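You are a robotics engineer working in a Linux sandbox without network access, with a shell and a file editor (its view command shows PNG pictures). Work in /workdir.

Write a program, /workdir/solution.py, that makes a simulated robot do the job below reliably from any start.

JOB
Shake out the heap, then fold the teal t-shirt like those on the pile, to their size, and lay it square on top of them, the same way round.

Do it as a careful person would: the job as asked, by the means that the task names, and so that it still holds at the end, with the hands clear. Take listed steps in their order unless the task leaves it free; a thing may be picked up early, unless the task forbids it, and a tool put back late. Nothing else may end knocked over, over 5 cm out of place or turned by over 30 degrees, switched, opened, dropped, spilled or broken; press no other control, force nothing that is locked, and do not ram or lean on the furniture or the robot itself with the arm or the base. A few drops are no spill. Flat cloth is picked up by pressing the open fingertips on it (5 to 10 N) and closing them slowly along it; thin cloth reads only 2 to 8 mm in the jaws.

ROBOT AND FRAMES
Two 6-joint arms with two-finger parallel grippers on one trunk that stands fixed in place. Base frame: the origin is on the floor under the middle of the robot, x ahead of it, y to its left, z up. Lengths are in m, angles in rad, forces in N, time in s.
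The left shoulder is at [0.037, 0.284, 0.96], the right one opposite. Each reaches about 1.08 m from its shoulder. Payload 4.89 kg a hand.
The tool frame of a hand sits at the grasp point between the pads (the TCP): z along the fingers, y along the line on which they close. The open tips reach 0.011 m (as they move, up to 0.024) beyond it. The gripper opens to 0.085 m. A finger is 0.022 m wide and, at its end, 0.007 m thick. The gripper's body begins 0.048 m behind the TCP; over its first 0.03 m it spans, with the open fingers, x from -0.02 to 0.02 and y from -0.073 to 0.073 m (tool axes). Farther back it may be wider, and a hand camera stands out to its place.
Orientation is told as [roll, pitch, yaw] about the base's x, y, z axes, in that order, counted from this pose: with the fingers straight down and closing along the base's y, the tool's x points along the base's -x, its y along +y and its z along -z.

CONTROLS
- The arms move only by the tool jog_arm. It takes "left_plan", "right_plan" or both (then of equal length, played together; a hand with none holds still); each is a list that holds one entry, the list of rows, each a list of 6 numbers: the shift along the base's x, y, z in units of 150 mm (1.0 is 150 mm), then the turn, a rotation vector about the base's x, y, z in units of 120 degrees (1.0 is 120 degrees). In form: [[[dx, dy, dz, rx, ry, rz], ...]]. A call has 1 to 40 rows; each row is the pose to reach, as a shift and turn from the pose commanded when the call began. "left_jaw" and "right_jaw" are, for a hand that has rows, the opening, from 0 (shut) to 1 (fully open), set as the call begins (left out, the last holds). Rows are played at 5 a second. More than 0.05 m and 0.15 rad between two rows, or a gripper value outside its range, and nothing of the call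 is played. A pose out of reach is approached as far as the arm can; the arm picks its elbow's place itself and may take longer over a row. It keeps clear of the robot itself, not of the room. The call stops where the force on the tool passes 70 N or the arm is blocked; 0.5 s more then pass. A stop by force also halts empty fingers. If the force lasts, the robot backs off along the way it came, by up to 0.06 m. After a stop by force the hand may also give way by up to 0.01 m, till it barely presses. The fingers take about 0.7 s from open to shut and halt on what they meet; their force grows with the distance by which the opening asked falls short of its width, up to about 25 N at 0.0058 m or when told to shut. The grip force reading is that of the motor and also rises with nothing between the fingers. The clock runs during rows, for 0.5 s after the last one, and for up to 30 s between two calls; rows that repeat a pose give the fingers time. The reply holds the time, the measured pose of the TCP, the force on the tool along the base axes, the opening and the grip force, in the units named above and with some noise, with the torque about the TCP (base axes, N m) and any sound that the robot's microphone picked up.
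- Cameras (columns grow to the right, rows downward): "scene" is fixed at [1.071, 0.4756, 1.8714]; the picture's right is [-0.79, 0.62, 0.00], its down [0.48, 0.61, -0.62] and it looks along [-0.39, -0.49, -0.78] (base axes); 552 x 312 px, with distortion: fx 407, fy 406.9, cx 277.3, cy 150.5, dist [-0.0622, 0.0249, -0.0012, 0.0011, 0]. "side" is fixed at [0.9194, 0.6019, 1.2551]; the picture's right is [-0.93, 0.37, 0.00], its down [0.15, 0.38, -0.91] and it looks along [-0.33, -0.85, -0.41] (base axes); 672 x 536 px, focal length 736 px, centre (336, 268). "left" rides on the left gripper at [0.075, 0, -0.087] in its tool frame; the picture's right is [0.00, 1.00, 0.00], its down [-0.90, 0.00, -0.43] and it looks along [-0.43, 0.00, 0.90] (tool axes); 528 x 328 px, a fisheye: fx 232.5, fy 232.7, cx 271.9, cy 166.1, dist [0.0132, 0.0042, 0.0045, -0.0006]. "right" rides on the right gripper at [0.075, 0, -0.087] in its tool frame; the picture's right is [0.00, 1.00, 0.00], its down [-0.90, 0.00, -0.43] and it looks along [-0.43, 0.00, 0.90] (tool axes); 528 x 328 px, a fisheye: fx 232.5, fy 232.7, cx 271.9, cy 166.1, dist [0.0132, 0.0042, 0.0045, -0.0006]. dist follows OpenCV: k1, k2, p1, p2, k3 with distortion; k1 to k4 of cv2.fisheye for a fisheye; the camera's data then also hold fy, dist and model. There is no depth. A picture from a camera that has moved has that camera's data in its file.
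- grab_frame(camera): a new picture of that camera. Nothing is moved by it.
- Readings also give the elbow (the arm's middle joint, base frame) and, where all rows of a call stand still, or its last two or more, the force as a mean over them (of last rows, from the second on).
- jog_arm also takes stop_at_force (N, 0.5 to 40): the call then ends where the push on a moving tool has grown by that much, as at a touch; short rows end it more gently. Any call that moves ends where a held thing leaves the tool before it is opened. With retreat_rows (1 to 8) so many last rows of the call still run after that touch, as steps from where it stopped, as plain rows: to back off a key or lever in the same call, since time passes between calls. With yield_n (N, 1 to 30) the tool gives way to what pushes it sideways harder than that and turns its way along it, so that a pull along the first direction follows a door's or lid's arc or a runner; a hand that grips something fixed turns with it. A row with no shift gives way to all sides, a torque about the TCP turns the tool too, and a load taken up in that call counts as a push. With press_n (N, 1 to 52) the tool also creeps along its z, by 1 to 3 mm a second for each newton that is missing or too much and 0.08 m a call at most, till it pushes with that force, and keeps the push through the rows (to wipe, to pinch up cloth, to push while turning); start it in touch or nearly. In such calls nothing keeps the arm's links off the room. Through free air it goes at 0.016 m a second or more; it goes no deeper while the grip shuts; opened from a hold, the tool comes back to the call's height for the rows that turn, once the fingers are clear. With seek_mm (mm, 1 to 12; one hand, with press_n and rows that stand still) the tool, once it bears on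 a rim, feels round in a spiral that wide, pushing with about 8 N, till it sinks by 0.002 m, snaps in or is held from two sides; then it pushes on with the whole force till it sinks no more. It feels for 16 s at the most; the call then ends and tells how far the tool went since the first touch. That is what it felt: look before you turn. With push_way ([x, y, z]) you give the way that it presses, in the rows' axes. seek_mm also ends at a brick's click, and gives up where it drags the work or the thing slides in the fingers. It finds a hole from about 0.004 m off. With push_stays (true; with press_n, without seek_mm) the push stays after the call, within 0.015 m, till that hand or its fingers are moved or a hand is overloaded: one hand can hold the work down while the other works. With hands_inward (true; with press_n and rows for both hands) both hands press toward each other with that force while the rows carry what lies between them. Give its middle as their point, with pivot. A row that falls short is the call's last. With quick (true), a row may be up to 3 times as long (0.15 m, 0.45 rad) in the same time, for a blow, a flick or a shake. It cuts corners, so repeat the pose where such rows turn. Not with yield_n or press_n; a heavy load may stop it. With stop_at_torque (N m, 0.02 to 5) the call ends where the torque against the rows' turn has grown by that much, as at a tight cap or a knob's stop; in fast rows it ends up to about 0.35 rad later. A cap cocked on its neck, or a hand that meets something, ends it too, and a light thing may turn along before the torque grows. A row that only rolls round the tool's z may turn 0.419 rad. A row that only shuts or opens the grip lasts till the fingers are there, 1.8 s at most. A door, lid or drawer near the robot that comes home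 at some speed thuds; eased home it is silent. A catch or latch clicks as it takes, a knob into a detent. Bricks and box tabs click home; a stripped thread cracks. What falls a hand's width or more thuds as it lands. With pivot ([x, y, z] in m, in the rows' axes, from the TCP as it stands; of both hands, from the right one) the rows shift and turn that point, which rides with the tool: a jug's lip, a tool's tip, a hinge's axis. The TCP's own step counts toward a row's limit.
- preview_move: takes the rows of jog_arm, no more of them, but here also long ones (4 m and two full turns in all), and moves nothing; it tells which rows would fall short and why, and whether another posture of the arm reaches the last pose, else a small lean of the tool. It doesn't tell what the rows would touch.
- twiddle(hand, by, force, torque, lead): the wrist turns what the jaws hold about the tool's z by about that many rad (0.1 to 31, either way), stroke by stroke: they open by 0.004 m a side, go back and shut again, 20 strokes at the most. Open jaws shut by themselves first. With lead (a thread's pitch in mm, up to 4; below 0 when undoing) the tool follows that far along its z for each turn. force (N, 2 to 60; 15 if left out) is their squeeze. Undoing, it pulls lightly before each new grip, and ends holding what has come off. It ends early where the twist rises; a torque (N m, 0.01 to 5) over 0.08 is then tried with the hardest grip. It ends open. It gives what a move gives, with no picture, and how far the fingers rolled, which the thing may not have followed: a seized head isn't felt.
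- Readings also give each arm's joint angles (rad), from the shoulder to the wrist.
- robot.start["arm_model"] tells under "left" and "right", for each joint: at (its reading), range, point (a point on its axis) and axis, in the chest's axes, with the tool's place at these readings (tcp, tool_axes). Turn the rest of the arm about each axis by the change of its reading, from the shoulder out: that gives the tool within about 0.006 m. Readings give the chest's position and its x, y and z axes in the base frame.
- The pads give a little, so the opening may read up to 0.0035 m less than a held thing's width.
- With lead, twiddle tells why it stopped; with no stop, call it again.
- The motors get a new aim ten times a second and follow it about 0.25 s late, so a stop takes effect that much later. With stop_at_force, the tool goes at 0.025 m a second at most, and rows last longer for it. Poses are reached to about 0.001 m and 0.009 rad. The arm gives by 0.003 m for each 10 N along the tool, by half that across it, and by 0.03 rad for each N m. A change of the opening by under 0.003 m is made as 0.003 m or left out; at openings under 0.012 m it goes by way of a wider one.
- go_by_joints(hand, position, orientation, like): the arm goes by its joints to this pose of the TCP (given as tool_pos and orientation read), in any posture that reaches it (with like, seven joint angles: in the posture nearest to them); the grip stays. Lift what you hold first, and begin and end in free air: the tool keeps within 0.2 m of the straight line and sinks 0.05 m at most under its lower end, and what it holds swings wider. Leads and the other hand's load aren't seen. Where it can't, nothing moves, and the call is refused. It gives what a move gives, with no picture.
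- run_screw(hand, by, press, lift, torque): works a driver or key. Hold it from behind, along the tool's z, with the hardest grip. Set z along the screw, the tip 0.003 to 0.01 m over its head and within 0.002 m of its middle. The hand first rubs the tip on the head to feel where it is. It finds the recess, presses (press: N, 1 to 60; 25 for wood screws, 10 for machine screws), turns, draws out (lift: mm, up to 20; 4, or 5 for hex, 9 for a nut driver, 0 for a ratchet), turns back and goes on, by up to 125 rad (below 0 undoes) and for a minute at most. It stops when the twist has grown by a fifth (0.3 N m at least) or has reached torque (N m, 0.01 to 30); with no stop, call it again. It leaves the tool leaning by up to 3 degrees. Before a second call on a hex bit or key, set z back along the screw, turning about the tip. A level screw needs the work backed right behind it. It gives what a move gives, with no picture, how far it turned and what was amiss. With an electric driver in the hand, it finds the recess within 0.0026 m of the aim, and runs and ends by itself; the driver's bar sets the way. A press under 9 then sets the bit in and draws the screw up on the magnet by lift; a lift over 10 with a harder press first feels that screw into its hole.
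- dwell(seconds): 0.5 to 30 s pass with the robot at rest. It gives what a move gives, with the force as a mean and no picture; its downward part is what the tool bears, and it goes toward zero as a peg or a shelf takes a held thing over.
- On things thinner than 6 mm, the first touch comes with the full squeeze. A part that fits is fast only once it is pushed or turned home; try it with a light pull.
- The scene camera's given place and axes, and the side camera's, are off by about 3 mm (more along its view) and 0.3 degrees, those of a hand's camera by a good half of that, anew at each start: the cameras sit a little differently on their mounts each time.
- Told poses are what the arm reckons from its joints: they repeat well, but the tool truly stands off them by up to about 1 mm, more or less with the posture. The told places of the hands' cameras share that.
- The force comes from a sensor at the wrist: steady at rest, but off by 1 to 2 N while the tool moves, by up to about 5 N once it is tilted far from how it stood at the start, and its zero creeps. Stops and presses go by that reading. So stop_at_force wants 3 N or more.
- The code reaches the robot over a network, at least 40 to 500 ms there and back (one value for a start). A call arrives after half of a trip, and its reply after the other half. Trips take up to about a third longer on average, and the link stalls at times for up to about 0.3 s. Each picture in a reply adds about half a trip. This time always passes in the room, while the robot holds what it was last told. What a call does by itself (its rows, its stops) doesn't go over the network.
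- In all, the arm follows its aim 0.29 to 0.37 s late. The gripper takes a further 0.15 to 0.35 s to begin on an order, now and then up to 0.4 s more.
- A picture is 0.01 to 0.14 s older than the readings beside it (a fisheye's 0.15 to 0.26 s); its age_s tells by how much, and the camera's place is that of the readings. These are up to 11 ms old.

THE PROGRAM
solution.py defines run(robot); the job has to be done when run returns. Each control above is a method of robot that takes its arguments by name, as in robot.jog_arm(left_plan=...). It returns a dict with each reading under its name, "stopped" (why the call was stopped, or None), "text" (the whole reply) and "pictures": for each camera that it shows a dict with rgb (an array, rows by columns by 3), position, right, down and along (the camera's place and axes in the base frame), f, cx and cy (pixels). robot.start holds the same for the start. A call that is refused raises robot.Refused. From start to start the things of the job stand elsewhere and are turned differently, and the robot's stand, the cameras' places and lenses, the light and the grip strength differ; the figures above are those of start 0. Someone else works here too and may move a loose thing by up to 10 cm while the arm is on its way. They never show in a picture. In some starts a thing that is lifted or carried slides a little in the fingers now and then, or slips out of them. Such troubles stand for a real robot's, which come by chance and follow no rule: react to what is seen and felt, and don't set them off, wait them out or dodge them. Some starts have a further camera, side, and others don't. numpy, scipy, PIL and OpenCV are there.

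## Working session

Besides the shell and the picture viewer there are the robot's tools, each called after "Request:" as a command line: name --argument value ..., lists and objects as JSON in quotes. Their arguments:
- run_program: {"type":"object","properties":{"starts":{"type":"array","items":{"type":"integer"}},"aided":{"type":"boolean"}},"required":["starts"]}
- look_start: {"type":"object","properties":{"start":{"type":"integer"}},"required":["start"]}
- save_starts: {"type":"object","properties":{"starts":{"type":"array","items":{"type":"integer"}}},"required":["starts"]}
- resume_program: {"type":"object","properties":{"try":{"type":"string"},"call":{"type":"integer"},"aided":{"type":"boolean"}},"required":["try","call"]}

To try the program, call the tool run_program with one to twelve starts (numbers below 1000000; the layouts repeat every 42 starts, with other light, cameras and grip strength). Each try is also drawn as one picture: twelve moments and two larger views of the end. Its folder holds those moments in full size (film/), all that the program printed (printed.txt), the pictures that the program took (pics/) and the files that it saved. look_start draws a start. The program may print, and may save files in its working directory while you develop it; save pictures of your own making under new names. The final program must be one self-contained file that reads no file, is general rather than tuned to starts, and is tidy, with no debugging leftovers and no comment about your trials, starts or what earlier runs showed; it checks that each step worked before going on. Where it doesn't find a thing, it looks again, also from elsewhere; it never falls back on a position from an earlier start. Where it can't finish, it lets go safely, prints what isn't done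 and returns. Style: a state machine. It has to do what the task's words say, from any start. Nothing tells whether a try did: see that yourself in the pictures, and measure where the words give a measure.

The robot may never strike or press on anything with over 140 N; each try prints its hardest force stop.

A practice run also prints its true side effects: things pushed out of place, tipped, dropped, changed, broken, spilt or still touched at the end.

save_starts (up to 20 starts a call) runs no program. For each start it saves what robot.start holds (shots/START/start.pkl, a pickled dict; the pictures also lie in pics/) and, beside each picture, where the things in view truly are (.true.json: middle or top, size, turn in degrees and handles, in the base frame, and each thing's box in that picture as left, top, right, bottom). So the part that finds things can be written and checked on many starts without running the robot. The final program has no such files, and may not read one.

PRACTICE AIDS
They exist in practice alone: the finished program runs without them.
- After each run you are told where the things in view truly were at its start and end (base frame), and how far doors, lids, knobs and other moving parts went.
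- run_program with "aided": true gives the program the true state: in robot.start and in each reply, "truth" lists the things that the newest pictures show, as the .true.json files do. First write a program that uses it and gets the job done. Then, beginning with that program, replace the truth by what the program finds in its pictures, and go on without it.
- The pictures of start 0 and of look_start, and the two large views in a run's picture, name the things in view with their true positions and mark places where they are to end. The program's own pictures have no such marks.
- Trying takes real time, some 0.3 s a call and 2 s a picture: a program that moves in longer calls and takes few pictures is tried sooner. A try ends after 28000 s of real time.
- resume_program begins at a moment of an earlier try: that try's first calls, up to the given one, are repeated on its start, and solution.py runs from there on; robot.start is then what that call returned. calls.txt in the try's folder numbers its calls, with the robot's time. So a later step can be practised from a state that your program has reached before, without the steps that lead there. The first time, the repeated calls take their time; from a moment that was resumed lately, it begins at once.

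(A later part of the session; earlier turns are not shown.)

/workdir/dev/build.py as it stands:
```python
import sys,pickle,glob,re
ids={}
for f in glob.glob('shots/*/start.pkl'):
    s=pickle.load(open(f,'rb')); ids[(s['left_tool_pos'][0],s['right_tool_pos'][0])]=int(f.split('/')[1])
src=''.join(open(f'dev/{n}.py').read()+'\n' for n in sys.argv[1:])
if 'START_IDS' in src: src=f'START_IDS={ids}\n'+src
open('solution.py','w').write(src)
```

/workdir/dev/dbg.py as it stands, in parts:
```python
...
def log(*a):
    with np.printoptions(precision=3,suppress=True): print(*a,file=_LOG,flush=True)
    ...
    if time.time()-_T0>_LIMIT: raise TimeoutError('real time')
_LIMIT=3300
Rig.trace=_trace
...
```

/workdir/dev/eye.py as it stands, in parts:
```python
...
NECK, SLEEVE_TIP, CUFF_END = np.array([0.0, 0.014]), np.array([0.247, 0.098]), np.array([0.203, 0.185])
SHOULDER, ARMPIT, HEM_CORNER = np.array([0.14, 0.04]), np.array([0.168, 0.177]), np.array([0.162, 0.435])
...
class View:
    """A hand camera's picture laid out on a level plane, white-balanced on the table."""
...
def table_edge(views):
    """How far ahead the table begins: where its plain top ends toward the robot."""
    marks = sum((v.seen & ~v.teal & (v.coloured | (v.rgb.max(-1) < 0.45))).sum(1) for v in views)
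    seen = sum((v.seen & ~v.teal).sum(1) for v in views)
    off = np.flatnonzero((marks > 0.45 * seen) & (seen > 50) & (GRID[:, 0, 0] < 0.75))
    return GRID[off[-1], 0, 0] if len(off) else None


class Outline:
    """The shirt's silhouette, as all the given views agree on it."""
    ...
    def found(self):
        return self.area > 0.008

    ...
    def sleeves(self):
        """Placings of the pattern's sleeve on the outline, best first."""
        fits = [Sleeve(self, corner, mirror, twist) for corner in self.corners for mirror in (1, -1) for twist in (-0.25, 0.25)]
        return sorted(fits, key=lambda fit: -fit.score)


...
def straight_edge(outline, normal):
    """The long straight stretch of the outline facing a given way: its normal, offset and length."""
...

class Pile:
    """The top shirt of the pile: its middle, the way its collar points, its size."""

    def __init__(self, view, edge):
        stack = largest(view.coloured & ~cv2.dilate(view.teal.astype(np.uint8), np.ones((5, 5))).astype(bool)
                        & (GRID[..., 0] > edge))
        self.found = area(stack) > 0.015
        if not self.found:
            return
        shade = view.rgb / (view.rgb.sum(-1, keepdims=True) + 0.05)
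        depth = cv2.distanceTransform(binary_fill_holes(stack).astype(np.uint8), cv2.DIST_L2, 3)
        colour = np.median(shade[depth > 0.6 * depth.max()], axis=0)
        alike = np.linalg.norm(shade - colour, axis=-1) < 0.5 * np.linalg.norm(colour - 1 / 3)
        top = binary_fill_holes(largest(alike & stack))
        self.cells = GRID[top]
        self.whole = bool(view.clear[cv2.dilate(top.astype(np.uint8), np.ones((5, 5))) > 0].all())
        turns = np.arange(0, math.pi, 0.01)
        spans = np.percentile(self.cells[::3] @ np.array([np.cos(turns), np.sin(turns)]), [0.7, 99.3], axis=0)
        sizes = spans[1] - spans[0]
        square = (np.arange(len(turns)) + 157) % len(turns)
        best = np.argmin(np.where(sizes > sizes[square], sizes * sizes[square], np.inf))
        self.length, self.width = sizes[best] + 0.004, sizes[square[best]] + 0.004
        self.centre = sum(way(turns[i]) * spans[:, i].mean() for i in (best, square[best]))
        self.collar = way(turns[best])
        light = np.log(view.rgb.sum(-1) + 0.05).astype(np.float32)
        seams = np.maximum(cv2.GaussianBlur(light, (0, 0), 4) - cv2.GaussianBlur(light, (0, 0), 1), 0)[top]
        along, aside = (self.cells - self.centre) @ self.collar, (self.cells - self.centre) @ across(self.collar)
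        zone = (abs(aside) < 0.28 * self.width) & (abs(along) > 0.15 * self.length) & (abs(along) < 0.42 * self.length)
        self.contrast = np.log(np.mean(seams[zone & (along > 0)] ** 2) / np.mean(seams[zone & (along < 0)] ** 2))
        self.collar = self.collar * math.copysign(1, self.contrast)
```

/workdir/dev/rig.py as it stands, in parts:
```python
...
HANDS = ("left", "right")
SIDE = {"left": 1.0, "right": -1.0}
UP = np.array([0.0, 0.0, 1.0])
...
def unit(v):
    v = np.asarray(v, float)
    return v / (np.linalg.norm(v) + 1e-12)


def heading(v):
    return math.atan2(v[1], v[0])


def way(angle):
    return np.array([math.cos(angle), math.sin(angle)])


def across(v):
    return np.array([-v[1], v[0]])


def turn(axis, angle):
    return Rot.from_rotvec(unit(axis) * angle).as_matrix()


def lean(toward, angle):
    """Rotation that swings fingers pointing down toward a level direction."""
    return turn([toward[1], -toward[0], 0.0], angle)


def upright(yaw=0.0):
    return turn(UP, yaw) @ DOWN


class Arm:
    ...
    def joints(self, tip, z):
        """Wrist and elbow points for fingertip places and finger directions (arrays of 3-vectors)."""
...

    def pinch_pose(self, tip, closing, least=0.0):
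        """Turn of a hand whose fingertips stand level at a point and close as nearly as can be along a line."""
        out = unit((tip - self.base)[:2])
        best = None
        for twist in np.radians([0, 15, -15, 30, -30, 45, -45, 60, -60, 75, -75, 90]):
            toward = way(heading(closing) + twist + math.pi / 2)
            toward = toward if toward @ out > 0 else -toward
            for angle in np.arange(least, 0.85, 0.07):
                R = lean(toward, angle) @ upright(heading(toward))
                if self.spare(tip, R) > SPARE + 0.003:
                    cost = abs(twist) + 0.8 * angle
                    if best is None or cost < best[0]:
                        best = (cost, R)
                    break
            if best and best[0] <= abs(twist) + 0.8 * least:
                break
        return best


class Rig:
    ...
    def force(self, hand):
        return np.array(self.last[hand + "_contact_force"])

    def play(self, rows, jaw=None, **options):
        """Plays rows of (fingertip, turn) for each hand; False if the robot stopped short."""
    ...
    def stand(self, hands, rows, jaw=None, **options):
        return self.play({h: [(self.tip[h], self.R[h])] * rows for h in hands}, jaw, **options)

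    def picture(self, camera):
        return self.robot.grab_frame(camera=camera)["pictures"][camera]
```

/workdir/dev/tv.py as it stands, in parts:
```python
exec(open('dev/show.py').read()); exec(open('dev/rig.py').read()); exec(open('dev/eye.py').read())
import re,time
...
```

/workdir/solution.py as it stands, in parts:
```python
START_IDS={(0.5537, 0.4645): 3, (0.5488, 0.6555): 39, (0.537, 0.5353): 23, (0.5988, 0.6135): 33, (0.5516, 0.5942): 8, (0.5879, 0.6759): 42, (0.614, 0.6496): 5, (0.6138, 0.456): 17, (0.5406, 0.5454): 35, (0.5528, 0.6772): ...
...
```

View /workdir/view/t.png

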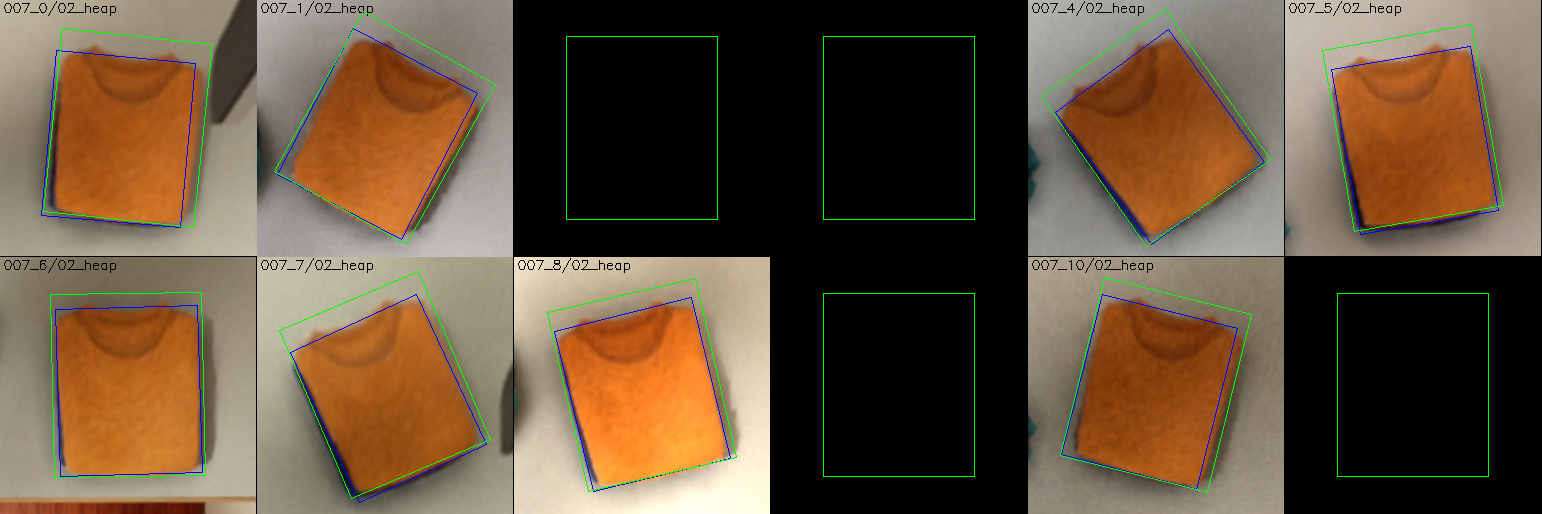

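```bash
cd /workdir; python3 - <<'E'
s=open('dev/eye.py').read()
old=s[s.index("        turns = np.arange(0, math.pi, 0.01)"):s.index("        light = np.log")]
new='''        mean = self.cells.mean(0)
        turns = np.linspace(0, math.pi, 360, endpoint=False)
        depths = (self.cells[::3] - mean) @ np.array([np.cos(turns), np.sin(turns)])
        sizes = np.ptp(np.percentile(depths, [1, 99], axis=0), axis=0)
        self.collar = way(turns[np.argmin(np.where(sizes > np.roll(sizes, 180), sizes * np.roll(sizes, 180), np.inf))])
        axes = np.array([self.collar, across(self.collar)])
        spans = np.percentile((self.cells - mean) @ axes.T, [0.05, 99.95], axis=0)
        self.length, self.width = spans[1] - spans[0] + 0.006
        self.centre = mean + spans.mean(0) @ axes
'''
s=s.replace(old,new)
s=s.replace('''class Pile:''','''class Block:
    """A folded shirt as a rectangle; `ahead` points to its collar."""

    def __init__(self, outline, ahead):
        left, right = straight_edge(outline, across(ahead)), straight_edge(outline, -across(ahead))
        aside = unit(left[0] * left[2] - right[0] * right[2] + 1e-6 * across(ahead))
        self.ahead, self.aside = -across(aside), aside
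        self.along, self.off = outline.cells @ self.ahead, outline.cells @ aside
        self.back, self.front = np.percentile(self.along, [0.3, 99.97])
        self.length = self.front - self.back
        slices = np.linspace(self.back + 0.03, self.front - 0.04, 9)
        self.sides = np.array([self.sides_at(s) for s in slices])
        self.right, self.left = np.median(self.sides, axis=0)
        self.width = self.left - self.right
        self.bulge = max(self.off.max() - self.left, self.right - self.off.min())
        self.fill = outline.area / max(self.length * self.width, 1e-6)

    def at(self, along, off):
        return along * self.ahead + off * self.aside

    def sides_at(self, along):
        gap = abs(self.along - along)
        off = self.off[gap <= max(0.006, gap.min())]
        return off.min(), off.max()

    def back_at(self, off):
        gap = abs(self.off - off)
        return self.along[gap <= max(0.006, gap.min())].min()


class Pile:''')
open('dev/eye.py','w').write(s)
s=open('dev/rig.py').read()
s=s.replace('''    def pinch_pose(self''','''    def farthest(self, y, z):
        """How far ahead the fingertips can go at this side offset and height."""
        tips = np.array([[x, y, z] for x in np.arange(0.6, 1.2, 0.005)])
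        out = (tips - self.base) * [1, 1, 0]
        spare = self.joints(tips, math.sin(1.05) * out / np.linalg.norm(out, axis=1, keepdims=True) - math.cos(1.05) * UP)[0]
        return tips[spare > 0.006, 0].max(initial=0.6)

    def pinch_pose(self''').replace("np.arange(least, 0.85, 0.07)","np.arange(least, 0.75, 0.07)")
open('dev/rig.py','w').write(s)
E
cat > dev/job.py <<'E'
WALL_SIDE = -0.50
HOLDING = 0.0012
TIME_LIMIT = 1100


class Setback(Exception):
    """A step went wrong; the shirt is put down and looked at again."""


class GiveUp(Exception):
    """The job cannot be finished."""


def lifted_by(height, tension=0.15):
    """Reach that a dragged cloth loses when its end is held at this height."""
    return math.sqrt(height ** 2 + 2 * height * tension) - tension * math.acosh(1 + height / tension)


class Job:
    def __init__(self, robot):
        self.rig = Rig(robot)
        self.table = 0.75
        self.edge = None
        self.middle = 0.12
        self.pile, self.pile_top = None, None
        self.shirt = self.sleeve = self.block = self.free_end = None
        self.held = set()
        self.shaken = False
        self.poor_hangs = 0
        self.setbacks = 0
        self.placings = 0
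        self.ahead = None

    # Moving and gripping

    def above(self, xy, height):
        return np.array([xy[0], xy[1], self.table + height])

    def check(self, arrived):
        if any(self.rig.width(h) < HOLDING for h in self.held):
            raise Setback("the shirt left the fingers")
        if not arrived:
            raise Setback("a hand stopped short")

    def move(self, goals, jaw=None, **options):
        self.check(self.rig.move(goals, jaw, **options))

    def risen(self, hand, height=0.1):
        tip = self.rig.tip[hand]
        return self.above(tip, max(height, tip[2] - self.table)), None

    def feel(self, hand, xy, height):
        """Height of the surface under a place, by touch."""
        rig = self.rig
        R = rig.arm[hand].pinch_pose(self.above(xy, 0), [0, 1])[1]
        self.move({hand: [(self.above(xy, height), R)]}, {hand: 0})
        for _ in range(4):
            rig.stand([hand], 16, press_n=4)
            if rig.force(hand)[2] > 2.5:
                level = rig.tip[hand][2]
                self.move({hand: [(rig.tip[hand] + 0.08 * UP, None)]})
                return level + 0.001
        raise GiveUp("no surface was felt under the hand")

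    def pinch(self, places, opening, thickness=0.005, others=None):
        """Presses open fingertips on the cloth at each (place, turn) and closes them."""
        rig = self.rig
        goals = {h: [self.risen(h, thickness + 0.09), (self.above(xy, thickness + 0.08), R), (self.above(xy, thickness), R)]
                 for h, (xy, R) in places.items()}
        goals.update({h: [self.risen(h), pose, pose] for h, pose in (others or {}).items()})
        self.move(goals, {h: opening for h in places})
        rig.stand(places, 2 + round(thickness / 0.005), press_n=6)
        rig.stand(places, 1, {h: 0 for h in places}, press_n=6)
        if any(rig.width(h) < HOLDING for h in places):
            self.let_go(places)
            raise Setback("a pinch closed on nothing")
        self.held |= set(places)

    def corner_grip(self, hand, corner, out):
        """Place and turn for pinching a corner that points a given way; None if out of reach."""
        xy, closing = (corner - 0.006 * out, out) if V["mode"] == "E" else (corner - 0.014 * out, across(out))
        pose = self.rig.arm[hand].pinch_pose(self.above(xy, 0), closing)
        return pose and (xy, pose[1])

    def let_go(self, hands, opening=0.045):
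        self.held -= set(hands)
        self.rig.stand(hands, 1, {h: opening for h in hands})

    def shake(self, stroke):
        rig = self.rig
        self.check(rig.play({h: [(rig.tip[h] + np.array(stroke) * k, rig.R[h]) for k in (1, 1, 0, 0) * 2] for h in self.held}, quick=True))
        self.shaken = True

    def parked(self, hand):
        return np.array([0.62, SIDE[hand] * 0.33 + self.middle / 2, self.table + 0.38]), upright()

    def fold_over(self, feet, toward, flaps, end_height, swing):
        """Carries each held flap over its foot on the crease and lets it fall on the other side."""
        rig = self.rig
        goals = {}
        for h, foot in feet.items():
            flap = flaps[h]
            tilt = lean(-toward, swing) @ rig.R[h]
            goals[h] = [(self.above(foot - 0.55 * flap * toward, 0.66 * flap + 0.01), None),
                        (self.above(foot, 0.84 * flap + 0.008), None),
                        (self.above(foot + 0.55 * flap * toward, 0.6 * flap + 0.015), tilt),
                        (self.above(foot + (flap - 0.4 * end_height) * toward, end_height), tilt)]
        self.move(goals, step=0.033)
        self.let_go(list(feet))

    # Looking

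    def viewpoint(self, x, y):
        return np.array([x, y, self.table + 0.46]), lean([1, 0], 0.15) @ upright()

    def views(self, places, height):
        self.move({h: [self.risen(h), self.viewpoint(*xy)] for h, xy in places.items()}, {h: 0.06 for h in places}, hold=1)
        return [View(self.rig.picture(h), height) for h in places]

    def look(self, height=0.005):
        """The shirt's outline, from the usual place or else from others."""
        for x, y in ((0.70, self.middle), (0.78, -0.17), (0.78, 0.3), (0.6, 0.05)):
            views = self.views({h: (x, y + SIDE[h] * 0.145) for h in HANDS}, self.table + height)
            self.edge = self.edge or table_edge(views)
            self.shirt = Outline(views)
            if self.shirt.found() and self.edge:
                return self.shirt
        raise GiveUp("the teal shirt is nowhere to be seen on the table")

    def find_pile(self):
        height = (self.pile_top or self.table + 0.04) - 0.005
        places = [self.pile.centre] if self.pile else []
        for place in places + [(0.86, -0.3), (1.0, -0.3), (0.86, 0.0), (0.86, 0.3)]:
            for _ in range(3):
                hand = "right" if place[1] < 0.1 else "left"
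                pile = Pile(self.views({hand: (place[0] - 0.1, max(place[1], -0.33))}, height)[0], self.edge)
                if not pile.found:
                    break
                if pile.whole and np.linalg.norm(pile.centre - place) < 0.05:
                    self.pile = pile
                    return
                place = pile.centre
        raise GiveUp("the pile is nowhere to be seen")

    # States

    def survey(self):
        heap = self.look(0.01)
        self.table = self.feel("left", (self.edge + 0.1, heap.cells[:, 1].max() + 0.15), 0.07)
        self.find_pile()
        self.pile_top = self.feel("right", self.pile.centre, 0.09)
        self.middle = max(0.0, self.pile.cells[:, 1].max() + 0.275)
        self.edge = None
        log("survey", self.table, self.pile_top, self.pile.centre, math.degrees(heading(self.pile.collar)), self.pile.length, self.pile.width, self.middle)
        return self.inspect

    def inspect(self):
        fits = self.look().sleeves()
        self.sleeve = fit = fits[0] if fits and fits[0].score > 0.52 else None
        log("inspect", fits and round(fits[0].score, 2), fit and ({k: round(v, 2) for k, v in fit.fit.items()}, round(fit.hem_score, 2)), self.shirt.print_area, self.edge)
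        if not self.shaken or not fit or fit.hem is None:
            return self.string_out
        if self.ready_for_near_side():
            return self.fold_near_side
        self.poor_hangs += 1 if fit.hem_score < 0.8 else 0.4
        return self.hang_by_side if self.poor_hangs < 3.5 and self.side_grips() else self.string_out

    def string_out(self):
        """Shakes the shirt by one tip and draws it out into a line, till the tip held is a corner."""
        rig, shirt = self.rig, self.shirt
        self.poor_hangs = 0
        x, y = shirt.points.T
        allowed = (x > self.edge + 0.015) & (np.linalg.norm(shirt.points - rig.arm["left"].base[:2], axis=1) < 0.99)
        if not allowed.any() or shirt.centre[1] < self.middle - 0.27:
            return self.fetch
        if self.sleeve:
            allowed &= np.linalg.norm(shirt.points - self.sleeve.at(SLEEVE_TIP), axis=1) < 0.05 + (not allowed.all())
        tip, out = shirt.tip(shirt.centre, allowed)
        if not self.shaken:
            tip = tip - 0.012 * out * (1 + self.setbacks)
        start = np.array([self.edge + 0.13, self.middle - 0.1])
        end = start + [0.01, 0.56]
        for attempt in range(3):
            self.pinch({"left": self.corner_grip("left", tip, out)}, 0.04, 0.005 if self.shaken else 0.02, {"right": self.parked("right")})
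            self.move({"left": [self.risen("left", 0.15), (self.above(start, 0.52), upright())]})
            self.shake([0, 0, 0.11])
            watch = self.viewpoint(self.edge + 0.06, start[1])
            self.move({"left": [(self.above(start + [0, 0.2], 0.3), None), (self.above(start + [0, 0.42], 0.12), None), (self.above(end, 0.05), upright())],
                       "right": [(None, None), (None, None), watch]}, {"right": 0.06}, step=0.04, hold=1)
            line = Outline([View(rig.picture("right"), self.table + 0.005)])
            if not line.found():
                raise Setback("the shirt is not seen behind the hand")
            tip, out = line.tip(end, (line.points[:, 1] < end[1] - 0.08) & (line.points[:, 0] > self.edge + 0.01))
            log("line", tip, out, np.linalg.norm(tip - end))
            if np.linalg.norm(tip - end) > 0.455 or attempt == 2:
                break
            self.let_go(["left"])
        self.free_end = self.corner_grip("right", tip, out)
        if not self.free_end:
            raise Setback("the shirt's free end is out of reach")
        return self.spread

    def fetch(self):
        """Brings the shirt from the right of the table to the place of work."""
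        shirt = self.shirt
        tip, out = shirt.tip(self.rig.arm["left"].base[:2] + [0.7, -2.0], shirt.points[:, 0] > self.edge + 0.015)
        xy = (shirt.centre + tip) / 2
        on_pile = np.linalg.norm(self.pile.cells - xy, axis=1).min() < 0.03
        pose = self.rig.arm["right"].pinch_pose(self.above(xy, 0), [0, 1])
        if not pose:
            raise GiveUp("the shirt lies out of reach")
        self.pinch({"right": (xy, pose[1])}, 0.05, 0.03 + on_pile * (self.pile_top - self.table), {"left": self.parked("left")})
        return self.put_down

    def hang(self, aims):
        """Lifts the shirt by both hands in front of the table, draws it out toward the aims and shakes it."""
        rig = self.rig
        line, span = rig.tip["left"] - rig.tip["right"], aims["left"] - aims["right"]
        spin = (heading(span) - heading(line) + math.pi) % math.tau - math.pi
        centre, share = (aims["left"] + aims["right"]) / 2, min(1, (np.linalg.norm(line) - 0.005) / np.linalg.norm(span))
        self.move({h: [(rig.tip[h] + [-0.02, 0, 0.12], None),
                       (centre + SIDE[h] * share * span / 2, upright(np.clip(heading(-rig.R[h][:2, 0]) + spin, -2.2, 2.2)))] for h in HANDS})
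        if share < 0.98:
            taut = not rig.move({h: [(aims[h], None)] for h in HANDS}, step=0.004, stop_at_force=3)
            self.check(True)
            if taut:
                self.move({h: [(rig.tip[h] - SIDE[h] * 0.006 * unit(span), None)] for h in HANDS})
        self.shake([-0.12, 0, 0] if V["shake"] == "x" else [0, 0, 0.12])
        log("hung", np.linalg.norm(line), np.linalg.norm(rig.tip["left"] - rig.tip["right"]))

    def spread(self):
        """Holds the shirt by two opposite corners and drags it onto the table, which bares a sleeve."""
        rig = self.rig
        self.pinch({"right": self.free_end}, 0.04)
        reach = min(0.53, np.linalg.norm(rig.tip["left"] - rig.tip["right"]) + 0.06)
        self.hang({h: self.above([self.edge - 0.1, self.middle + 0.04 + SIDE[h] * reach / 2], 0.36) for h in HANDS})
        y = {h: rig.tip[h][1] for h in HANDS}
        self.move({h: [(self.above([self.edge - 0.08, y[h]], 0.1), None), (self.above([self.edge + 0.33, y[h]], 0.05), None),
                       (self.above([self.edge + 0.36, y[h]], 0.025), None)] for h in HANDS})
        self.let_go(HANDS)
        return self.inspect

    def side_grips(self):
        """Grips on the bared sleeve and the hem corner of its side: the sleeve's hand, the grips, the sleeve grip's place in the pattern."""
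        fit, shirt = self.sleeve, self.shirt
        for share in np.arange(0, 0.7, 0.05):
            spot = SLEEVE_TIP + share * (SHOULDER - SLEEVE_TIP)
            if fit.at(spot)[0] > self.edge + 0.002:
                break
        hem = shirt.points[fit.hem]
        corners = [(fit.at(spot), fit.axes @ unit([1, -0.3 - 3 * share])), (hem, shirt.outward[fit.hem])]
        if min(c[0][0] for c in corners) < self.edge - 0.005:
            return None
        order = HANDS if corners[0][0][1] > hem[1] else HANDS[::-1]
        grips = {h: self.corner_grip(h, *corner) for h, corner in zip(order, corners)}
        return (order[0], grips, spot) if all(grips.values()) else None

    def hang_by_side(self):
        """Shakes the shirt by one side, drags it flat onto the table and folds that side in."""
        rig = self.rig
        sleeve_hand, grips, spot = self.side_grips()
        hem_hand = HANDS[sleeve_hand == "left"]
        half = self.pile.width / 2
        flaps = {sleeve_hand: spot[0] - V["ls"] - half, hem_hand: HEM_CORNER[0] - V["lh"] - half}
        y = {sleeve_hand: self.middle + SIDE[sleeve_hand] * (0.212 - spot[1]), hem_hand: self.middle - SIDE[sleeve_hand] * 0.21}
        heights = {sleeve_hand: 0.07, hem_hand: 0.03}
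        self.pinch(grips, V["w"])
        self.hang({h: self.above([self.edge - 0.1, y[h]], 0.29 + flaps[h]) for h in HANDS})
        y = {h: rig.tip[h][1] for h in HANDS}
        ahead = {h: flaps[h] - lifted_by(heights[h]) for h in HANDS}
        crease = min(self.edge + 0.35, *(rig.arm[h].farthest(y[h], self.table + heights[h]) - ahead[h] for h in HANDS))
        self.move({h: [(self.above([self.edge - 0.15 + flaps[h], y[h]], 0.09), None),
                       (self.above([crease + ahead[h] - 0.07, y[h]], heights[h] + 0.01), None),
                       (self.above([crease + ahead[h], y[h]], heights[h]), None)] for h in HANDS})
        log("crease", crease, flaps)
        rig.picture("side", "dragged") if V["side"] else None
        self.fold_over({h: np.array([crease, y[h]]) for h in HANDS}, np.array([-1.0, 0]), flaps, 0.026, 0.0)
        return self.inspect

    def far_crease(self):
        return straight_edge(self.shirt, np.array([1.0, 0.0]))

    def ready_for_near_side(self):
        """Whether the shirt lies flat on its front with the far side folded in by the right amount."""
        fit, shirt = self.sleeve, self.shirt
        normal, crease, length = self.far_crease()
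        neck, armpit, hem = (crease - p @ normal for p in (fit.at(NECK), fit.at(ARMPIT), shirt.points[fit.hem]))
        half = self.pile.width / 2
        size = np.ptp(shirt.cells @ across(normal))
        log("ready?", dict(zip("len neck armpit hem size side".split(), np.round([length, neck, armpit, hem, size, fit.side], 3))))
        return (shirt.print_area < 1e-4 and length > 0.33 and 0.41 < size < 0.465 and fit.side > 0.45 and fit.fit["neck"] > 0.4
                and abs(neck - half) < V["tol"] and abs(armpit - ARMPIT[0] - half) < 0.025 and abs(hem - HEM_CORNER[0] - half) < V["tol"] + 0.012
                and self.side_grips() is not None)

    def fold_near_side(self):
        """Draws the shirt to the table's edge by its near side and folds that side in."""
        rig = self.rig
        sleeve_hand, grips, _ = self.side_grips()
        normal, far, _ = self.far_crease()
        width = np.clip(2 * (far - self.sleeve.at(NECK) @ normal), self.pile.width - 0.006, self.pile.width + 0.008)
        flaps = {h: far - width - xy @ normal - 0.008 for h, (xy, _) in grips.items()}
        along = self.shirt.cells @ across(normal)
        y = {h: self.middle + xy @ across(normal) - (along.min() + along.max()) / 2 for h, (xy, _) in grips.items()}
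        crease = self.edge + 0.045
        self.pinch(grips, V["w"])
        self.move({h: [(rig.tip[h] + [-0.01, 0, 0.018], None), (self.above([crease - flaps[h], y[h]], 0.02), None)] for h in HANDS}, step=0.035)
        self.fold_over({h: np.array([crease, y[h]]) for h in HANDS}, np.array([1.0, 0]), flaps, 0.032, V["swing"])
        self.ahead = np.array([0, SIDE[sleeve_hand]])
        self.block = strip = Block(self.look(0.008), self.ahead)
        log("strip", width, strip.length, strip.width, strip.bulge, strip.fill, np.ptp(strip.sides, axis=1))
        if abs(strip.width - self.pile.width) > 0.025 or strip.bulge > 0.035 or strip.length < 0.39:
            raise Setback("the side folds are uneven")
        return self.fold_in_half

    def fold_in_half(self):
        """Lays the hem up to the collar."""
        strip = self.block
        near, far = sorted((1, -1), key=lambda s: s * strip.aside[0])
        crease = strip.front - self.pile.length
        grips, feet, flaps = {}, {}, {}
        for hand, s in (("left", far), ("right", near)):
            side = (strip.left if s > 0 else strip.right)
            along = strip.back_at(side - 0.03 * s) + (0.018 if V["half"] == "across" else 0.008)
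            off = strip.sides_at(along + 0.012)[s > 0] - s * (0.008 if V["half"] == "across" else 0.022)
            if V["half"] == "across":
                toward = -SIDE[hand] * np.sign(strip.ahead[1]) * strip.ahead
                R = lean(toward, 0.35) @ upright(heading(toward))
            else:
                R = lean([1, 0], 0.42 * (hand == "right")) @ upright()
            grips[hand] = (strip.at(along, off), R)
            feet[hand], flaps[hand] = strip.at(crease, side - s * 0.016), crease - along - 0.01
        self.pinch(grips, 0.045, 0.008)
        self.fold_over(feet, strip.ahead, flaps, 0.045, 0.0)
        self.block = packet = Block(self.look(0.015), strip.ahead)
        log("packet", packet.length, packet.width, packet.bulge, packet.fill, np.ptp(packet.sides, axis=1))
        if abs(packet.length - self.pile.length) > 0.04 or abs(packet.width - self.pile.width) > 0.035 or packet.bulge > 0.04:
            raise Setback("the last fold is uneven")
        self.placings = 0
        return self.place

    def laying_turn(self, hanging, pitch, tip):
        """The right hand's turn over the pile: pitched toward the collar, rolled clear of the wall."""
        collar = self.pile.collar
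        for roll in np.arange(0, 0.9, 0.03):
            R = lean(collar, pitch) @ lean(-across(collar), roll) @ hanging
            if self.rig.arm["right"].joints(tip, R[:, 2])[1][:, 1].min() > WALL_SIDE:
                break
        return R, roll

    def place(self):
        """Lifts the packet by its fold and draws it onto the pile, front up."""
        rig, packet = self.rig, self.block
        first = self.placings == 0
        self.placings += 1
        if first:
            self.move({"left": [self.parked("left")]})
            self.find_pile()
        top = self.pile_top - self.table
        off = np.mean(packet.sides[:3])
        xy = packet.at(packet.back_at(off) + V["deep"], off)
        front = -packet.ahead if first else packet.ahead
        roll = self.laying_turn(upright(), V["pitch"], self.above(self.pile.centre - 0.14 * self.pile.collar, top))[1]
        yaw = heading(packet.aside * np.sign(packet.aside[0] if first else 1))
        self.pinch({"right": (xy, lean(-across(front), roll) @ upright(yaw))}, V["pw"], 0.012 if first else top + 0.015)
        grip, lying = rig.R["right"], packet.length - V["gather"]

        def pose(back, height, pitch):
            collar = self.pile.collar
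            tip = self.above(self.pile.centre + (packet.length / 2 - back) * collar, top + height)
            return tip, self.laying_turn(turn(UP, heading(collar) - heading(front)) @ grip, pitch, tip)[0]

        beyond = 0.04
        while pose(-beyond, lying, 0)[0][0] > rig.arm["right"].farthest(pose(-beyond, 0, 0)[0][1], self.pile_top + lying) and beyond > -0.06:
            beyond -= 0.01
        path = [(self.above(xy + share * lying * packet.ahead, (not first) * top + height), None)
                for share, height in ((0.15, 0.4 * lying), (0.5, 0.8 * lying), (0.75, lying + 0.05))]
        self.move({"right": path + [pose(-beyond, lying + 0.06, 0.3)]}, step=0.035)
        self.watch_pile()
        rig.picture("side", "over") if V["side"] else None
        self.move({"right": [pose(-beyond, lying + 0.005, 0.3), pose(0.3 * lying, 0.77 * lying, 0.5 * V["pitch"]),
                             pose(0.65 * lying, 0.45 * lying, 0.8 * V["pitch"]), pose(lying, 0.025, V["pitch"])]}, step=0.025, hold=1)
        rig.picture("side", "laid") if V["side"] else None
        self.let_go(["right"], 0.03)
        self.move({"right": [pose(lying + 0.04, 0.035, V["pitch"]), pose(lying + 0.05, 0.13, V["pitch"])], "left": [self.parked("left")] * 2})
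        return self.verify

    def watch_pile(self):
        """Looks with the free hand whether the pile still lies where it was seen."""
        known = self.pile
        pile = Pile(self.views({"left": (0.62, known.centre[1] + 0.36)}, self.pile_top - 0.005)[0], self.edge)
        log("watch", pile.found and (pile.centre - known.centre, pile.length, pile.width, heading(pile.collar) - heading(known.collar)))
        if pile.found and abs(pile.length - known.length) < 0.025 and abs(pile.width - known.width) < 0.025:
            if np.linalg.norm(pile.centre - known.centre) > 0.02 or pile.collar @ known.collar < math.cos(0.12):
                known.centre, known.collar, known.cells = pile.centre, pile.collar, pile.cells

    def verify(self):
        pile = self.pile
        shirt = Outline(self.views({"right": (pile.centre[0] - 0.08, max(pile.centre[1], -0.33))}, self.pile_top + 0.012))
        rig = self.rig
        rig.picture("side", "end") if V["side"] else None
        if not shirt.found():
            raise Setback("the shirt is not on the pile")
        axes = np.array([pile.collar, across(pile.collar)])
        spans = np.percentile((shirt.cells - pile.centre) @ axes.T, [0.05, 99.95], axis=0)
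        errors = spans * [[-1], [1]] - np.array([pile.length, pile.width]) / 2
        self.block = packet = Block(shirt, pile.collar)
        log("placed", errors.ravel(), packet.length, packet.width, packet.bulge, packet.fill, heading(packet.ahead) - heading(pile.collar), shirt.print_area)
        return None

    def put_down(self):
        """Lays down whatever is still held, on the place of work, and opens the hands."""
        rig = self.rig
        self.held = {h for h in self.held if rig.width(h) >= HOLDING}
        if len(self.held) == 1:
            hand, = self.held
            other = HANDS[hand == "left"]
            start = np.array([self.edge + 0.14, self.middle - SIDE[hand] * 0.06])
            self.move({hand: [self.risen(hand, 0.5), (self.above(start, 0.5), upright()), (self.above(start + [0, SIDE[hand] * 0.17], 0.06), None)],
                       other: [self.risen(other), self.parked(other), (None, None)]}, {other: 0.045})
        elif self.held:
            shift = self.edge + 0.3 - max(rig.tip[h][0] for h in HANDS)
            self.move({h: [self.risen(h), (self.above(rig.tip[h][:2] + [shift, 0], 0.05), None)] for h in HANDS})
        self.let_go(HANDS)
        return self.inspect

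    def run(self):
        state = self.survey
        while state:
            try:
                if self.rig.last["t"] > TIME_LIMIT:
                    raise GiveUp("time ran out")
                self.rig.tag = state.__name__
                log("STATE", state.__name__, self.rig.last["t"])
                state = state()
            except Setback as setback:
                log("SETBACK", setback)
                self.setbacks += 1
                if self.setbacks > 12:
                    raise GiveUp(setback)
                state = self.put_down
E
cat > dev/main.py <<'E'
V=dict(mode='E',w=0.04,shake='x',ls=0.035,lh=0.018,tol=0.024,swing=0.4,half='across',deep=0.008,pw=0.06,gather=0.025,pitch=0.9,side=True)
def run(robot):
    V['side']='side' in robot.start['pictures'] or robot.start['t']>0
    j=Job(robot)
    try:
        if robot.start['t']>0:
            j.table=0.741; j.edge=0.6; j.shaken=True; j.rig.tag='resume'
            j.move({'left':[j.parked('left')]}); j.find_pile(); j.pile_top=0.782
            V.update(RESUME)
            j.block=Block(j.look(0.008),np.array([0,-1.])); j.survey=j.fold_in_half
        else:
            i=START_IDS[(robot.start['left_tool_pos'][0],robot.start['right_tool_pos'][0])]
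            V.update(mode='ES'[i%2],shake='xz'[i//2%2],half=['across','along','across'][i%3],pw=[0.06,0.045,0.075][i//4%3],deep=[0.008,0.004,0.015][i//4%3],swing=[0.4,0.0,0.6][i//2%3])
        log(V); j.run()
    except Exception: log(traceback.format_exc())
    log('done',time.time()-_T0)
RESUME=dict()
E
sed -i 's/_LIMIT=3300/_LIMIT=4200/' dev/dbg.py; python3 dev/build.py rig dbg eye job main; python3 -c "import ast;ast.parse(open('solution.py').read())"; python3 dev/tp.py | grep -E "^(0|1|4|5|6|7|8|10) "; grep -n "fold2" runs/007_start{3,8}/log.txt | cut -c1-60; sed -n 58,66p runs/007_start3/calls.txt | cut -c1-100
```

```text
0 heap False [-0.011  0.003] -0.0 0.217 0.182 -2.53
1 heap False [-0.011  0.002] 1.5 0.216 0.183 -2.64
1 diag True [-0.011  0.009] 1.0 0.217 0.181 -2.66
4 heap False [-0.01  -0.004] 0.5 0.215 0.182 3.05
4 diag False [-0.005  0.002] 0.5 0.216 0.183 2.63
5 heap False [-0.014 -0.003] 1.0 0.219 0.182 2.07
6 heap True [-0.005  0.001] -1.0 0.219 0.186 2.58
7 heap False [-0.015 -0.003] 0.0 0.218 0.182 2.06
7 diag False [-0.012  0.005] 0.0 0.216 0.188 5.16
8 heap False [-0.01  -0.002] 2.0 0.218 0.183 3.93
8 diag True [-0.008  0.003] 1.5 0.217 0.182 3.26
10 heap False [-0.008  0.   ] -0.5 0.217 0.181 -2.43
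10 diag False [-0.007  0.004] 1.0 0.219 0.183 -2.56
runs/007_start3/log.txt:68:  snap 14 left fold2 [[0.702, 0.3
runs/007_start3/log.txt:69:  snap 15 right fold2 [[0.702, 0.
runs/007_start8/log.txt:69:  snap 14 left fold2 [[0.709, 0.3
runs/007_start8/log.txt:70:  snap 15 right fold2 [[0.709, 0.
58 125.7 s jog_arm
59 127.4 s jog_arm
60 131.0 s jog_arm
61 132.6 s jog_arm
62 132.7 s grab_frame
63 132.8 s grab_frame
64 136.2 s jog_arm
65 137.5 s jog_arm
66 143.1 s jog_arm
```

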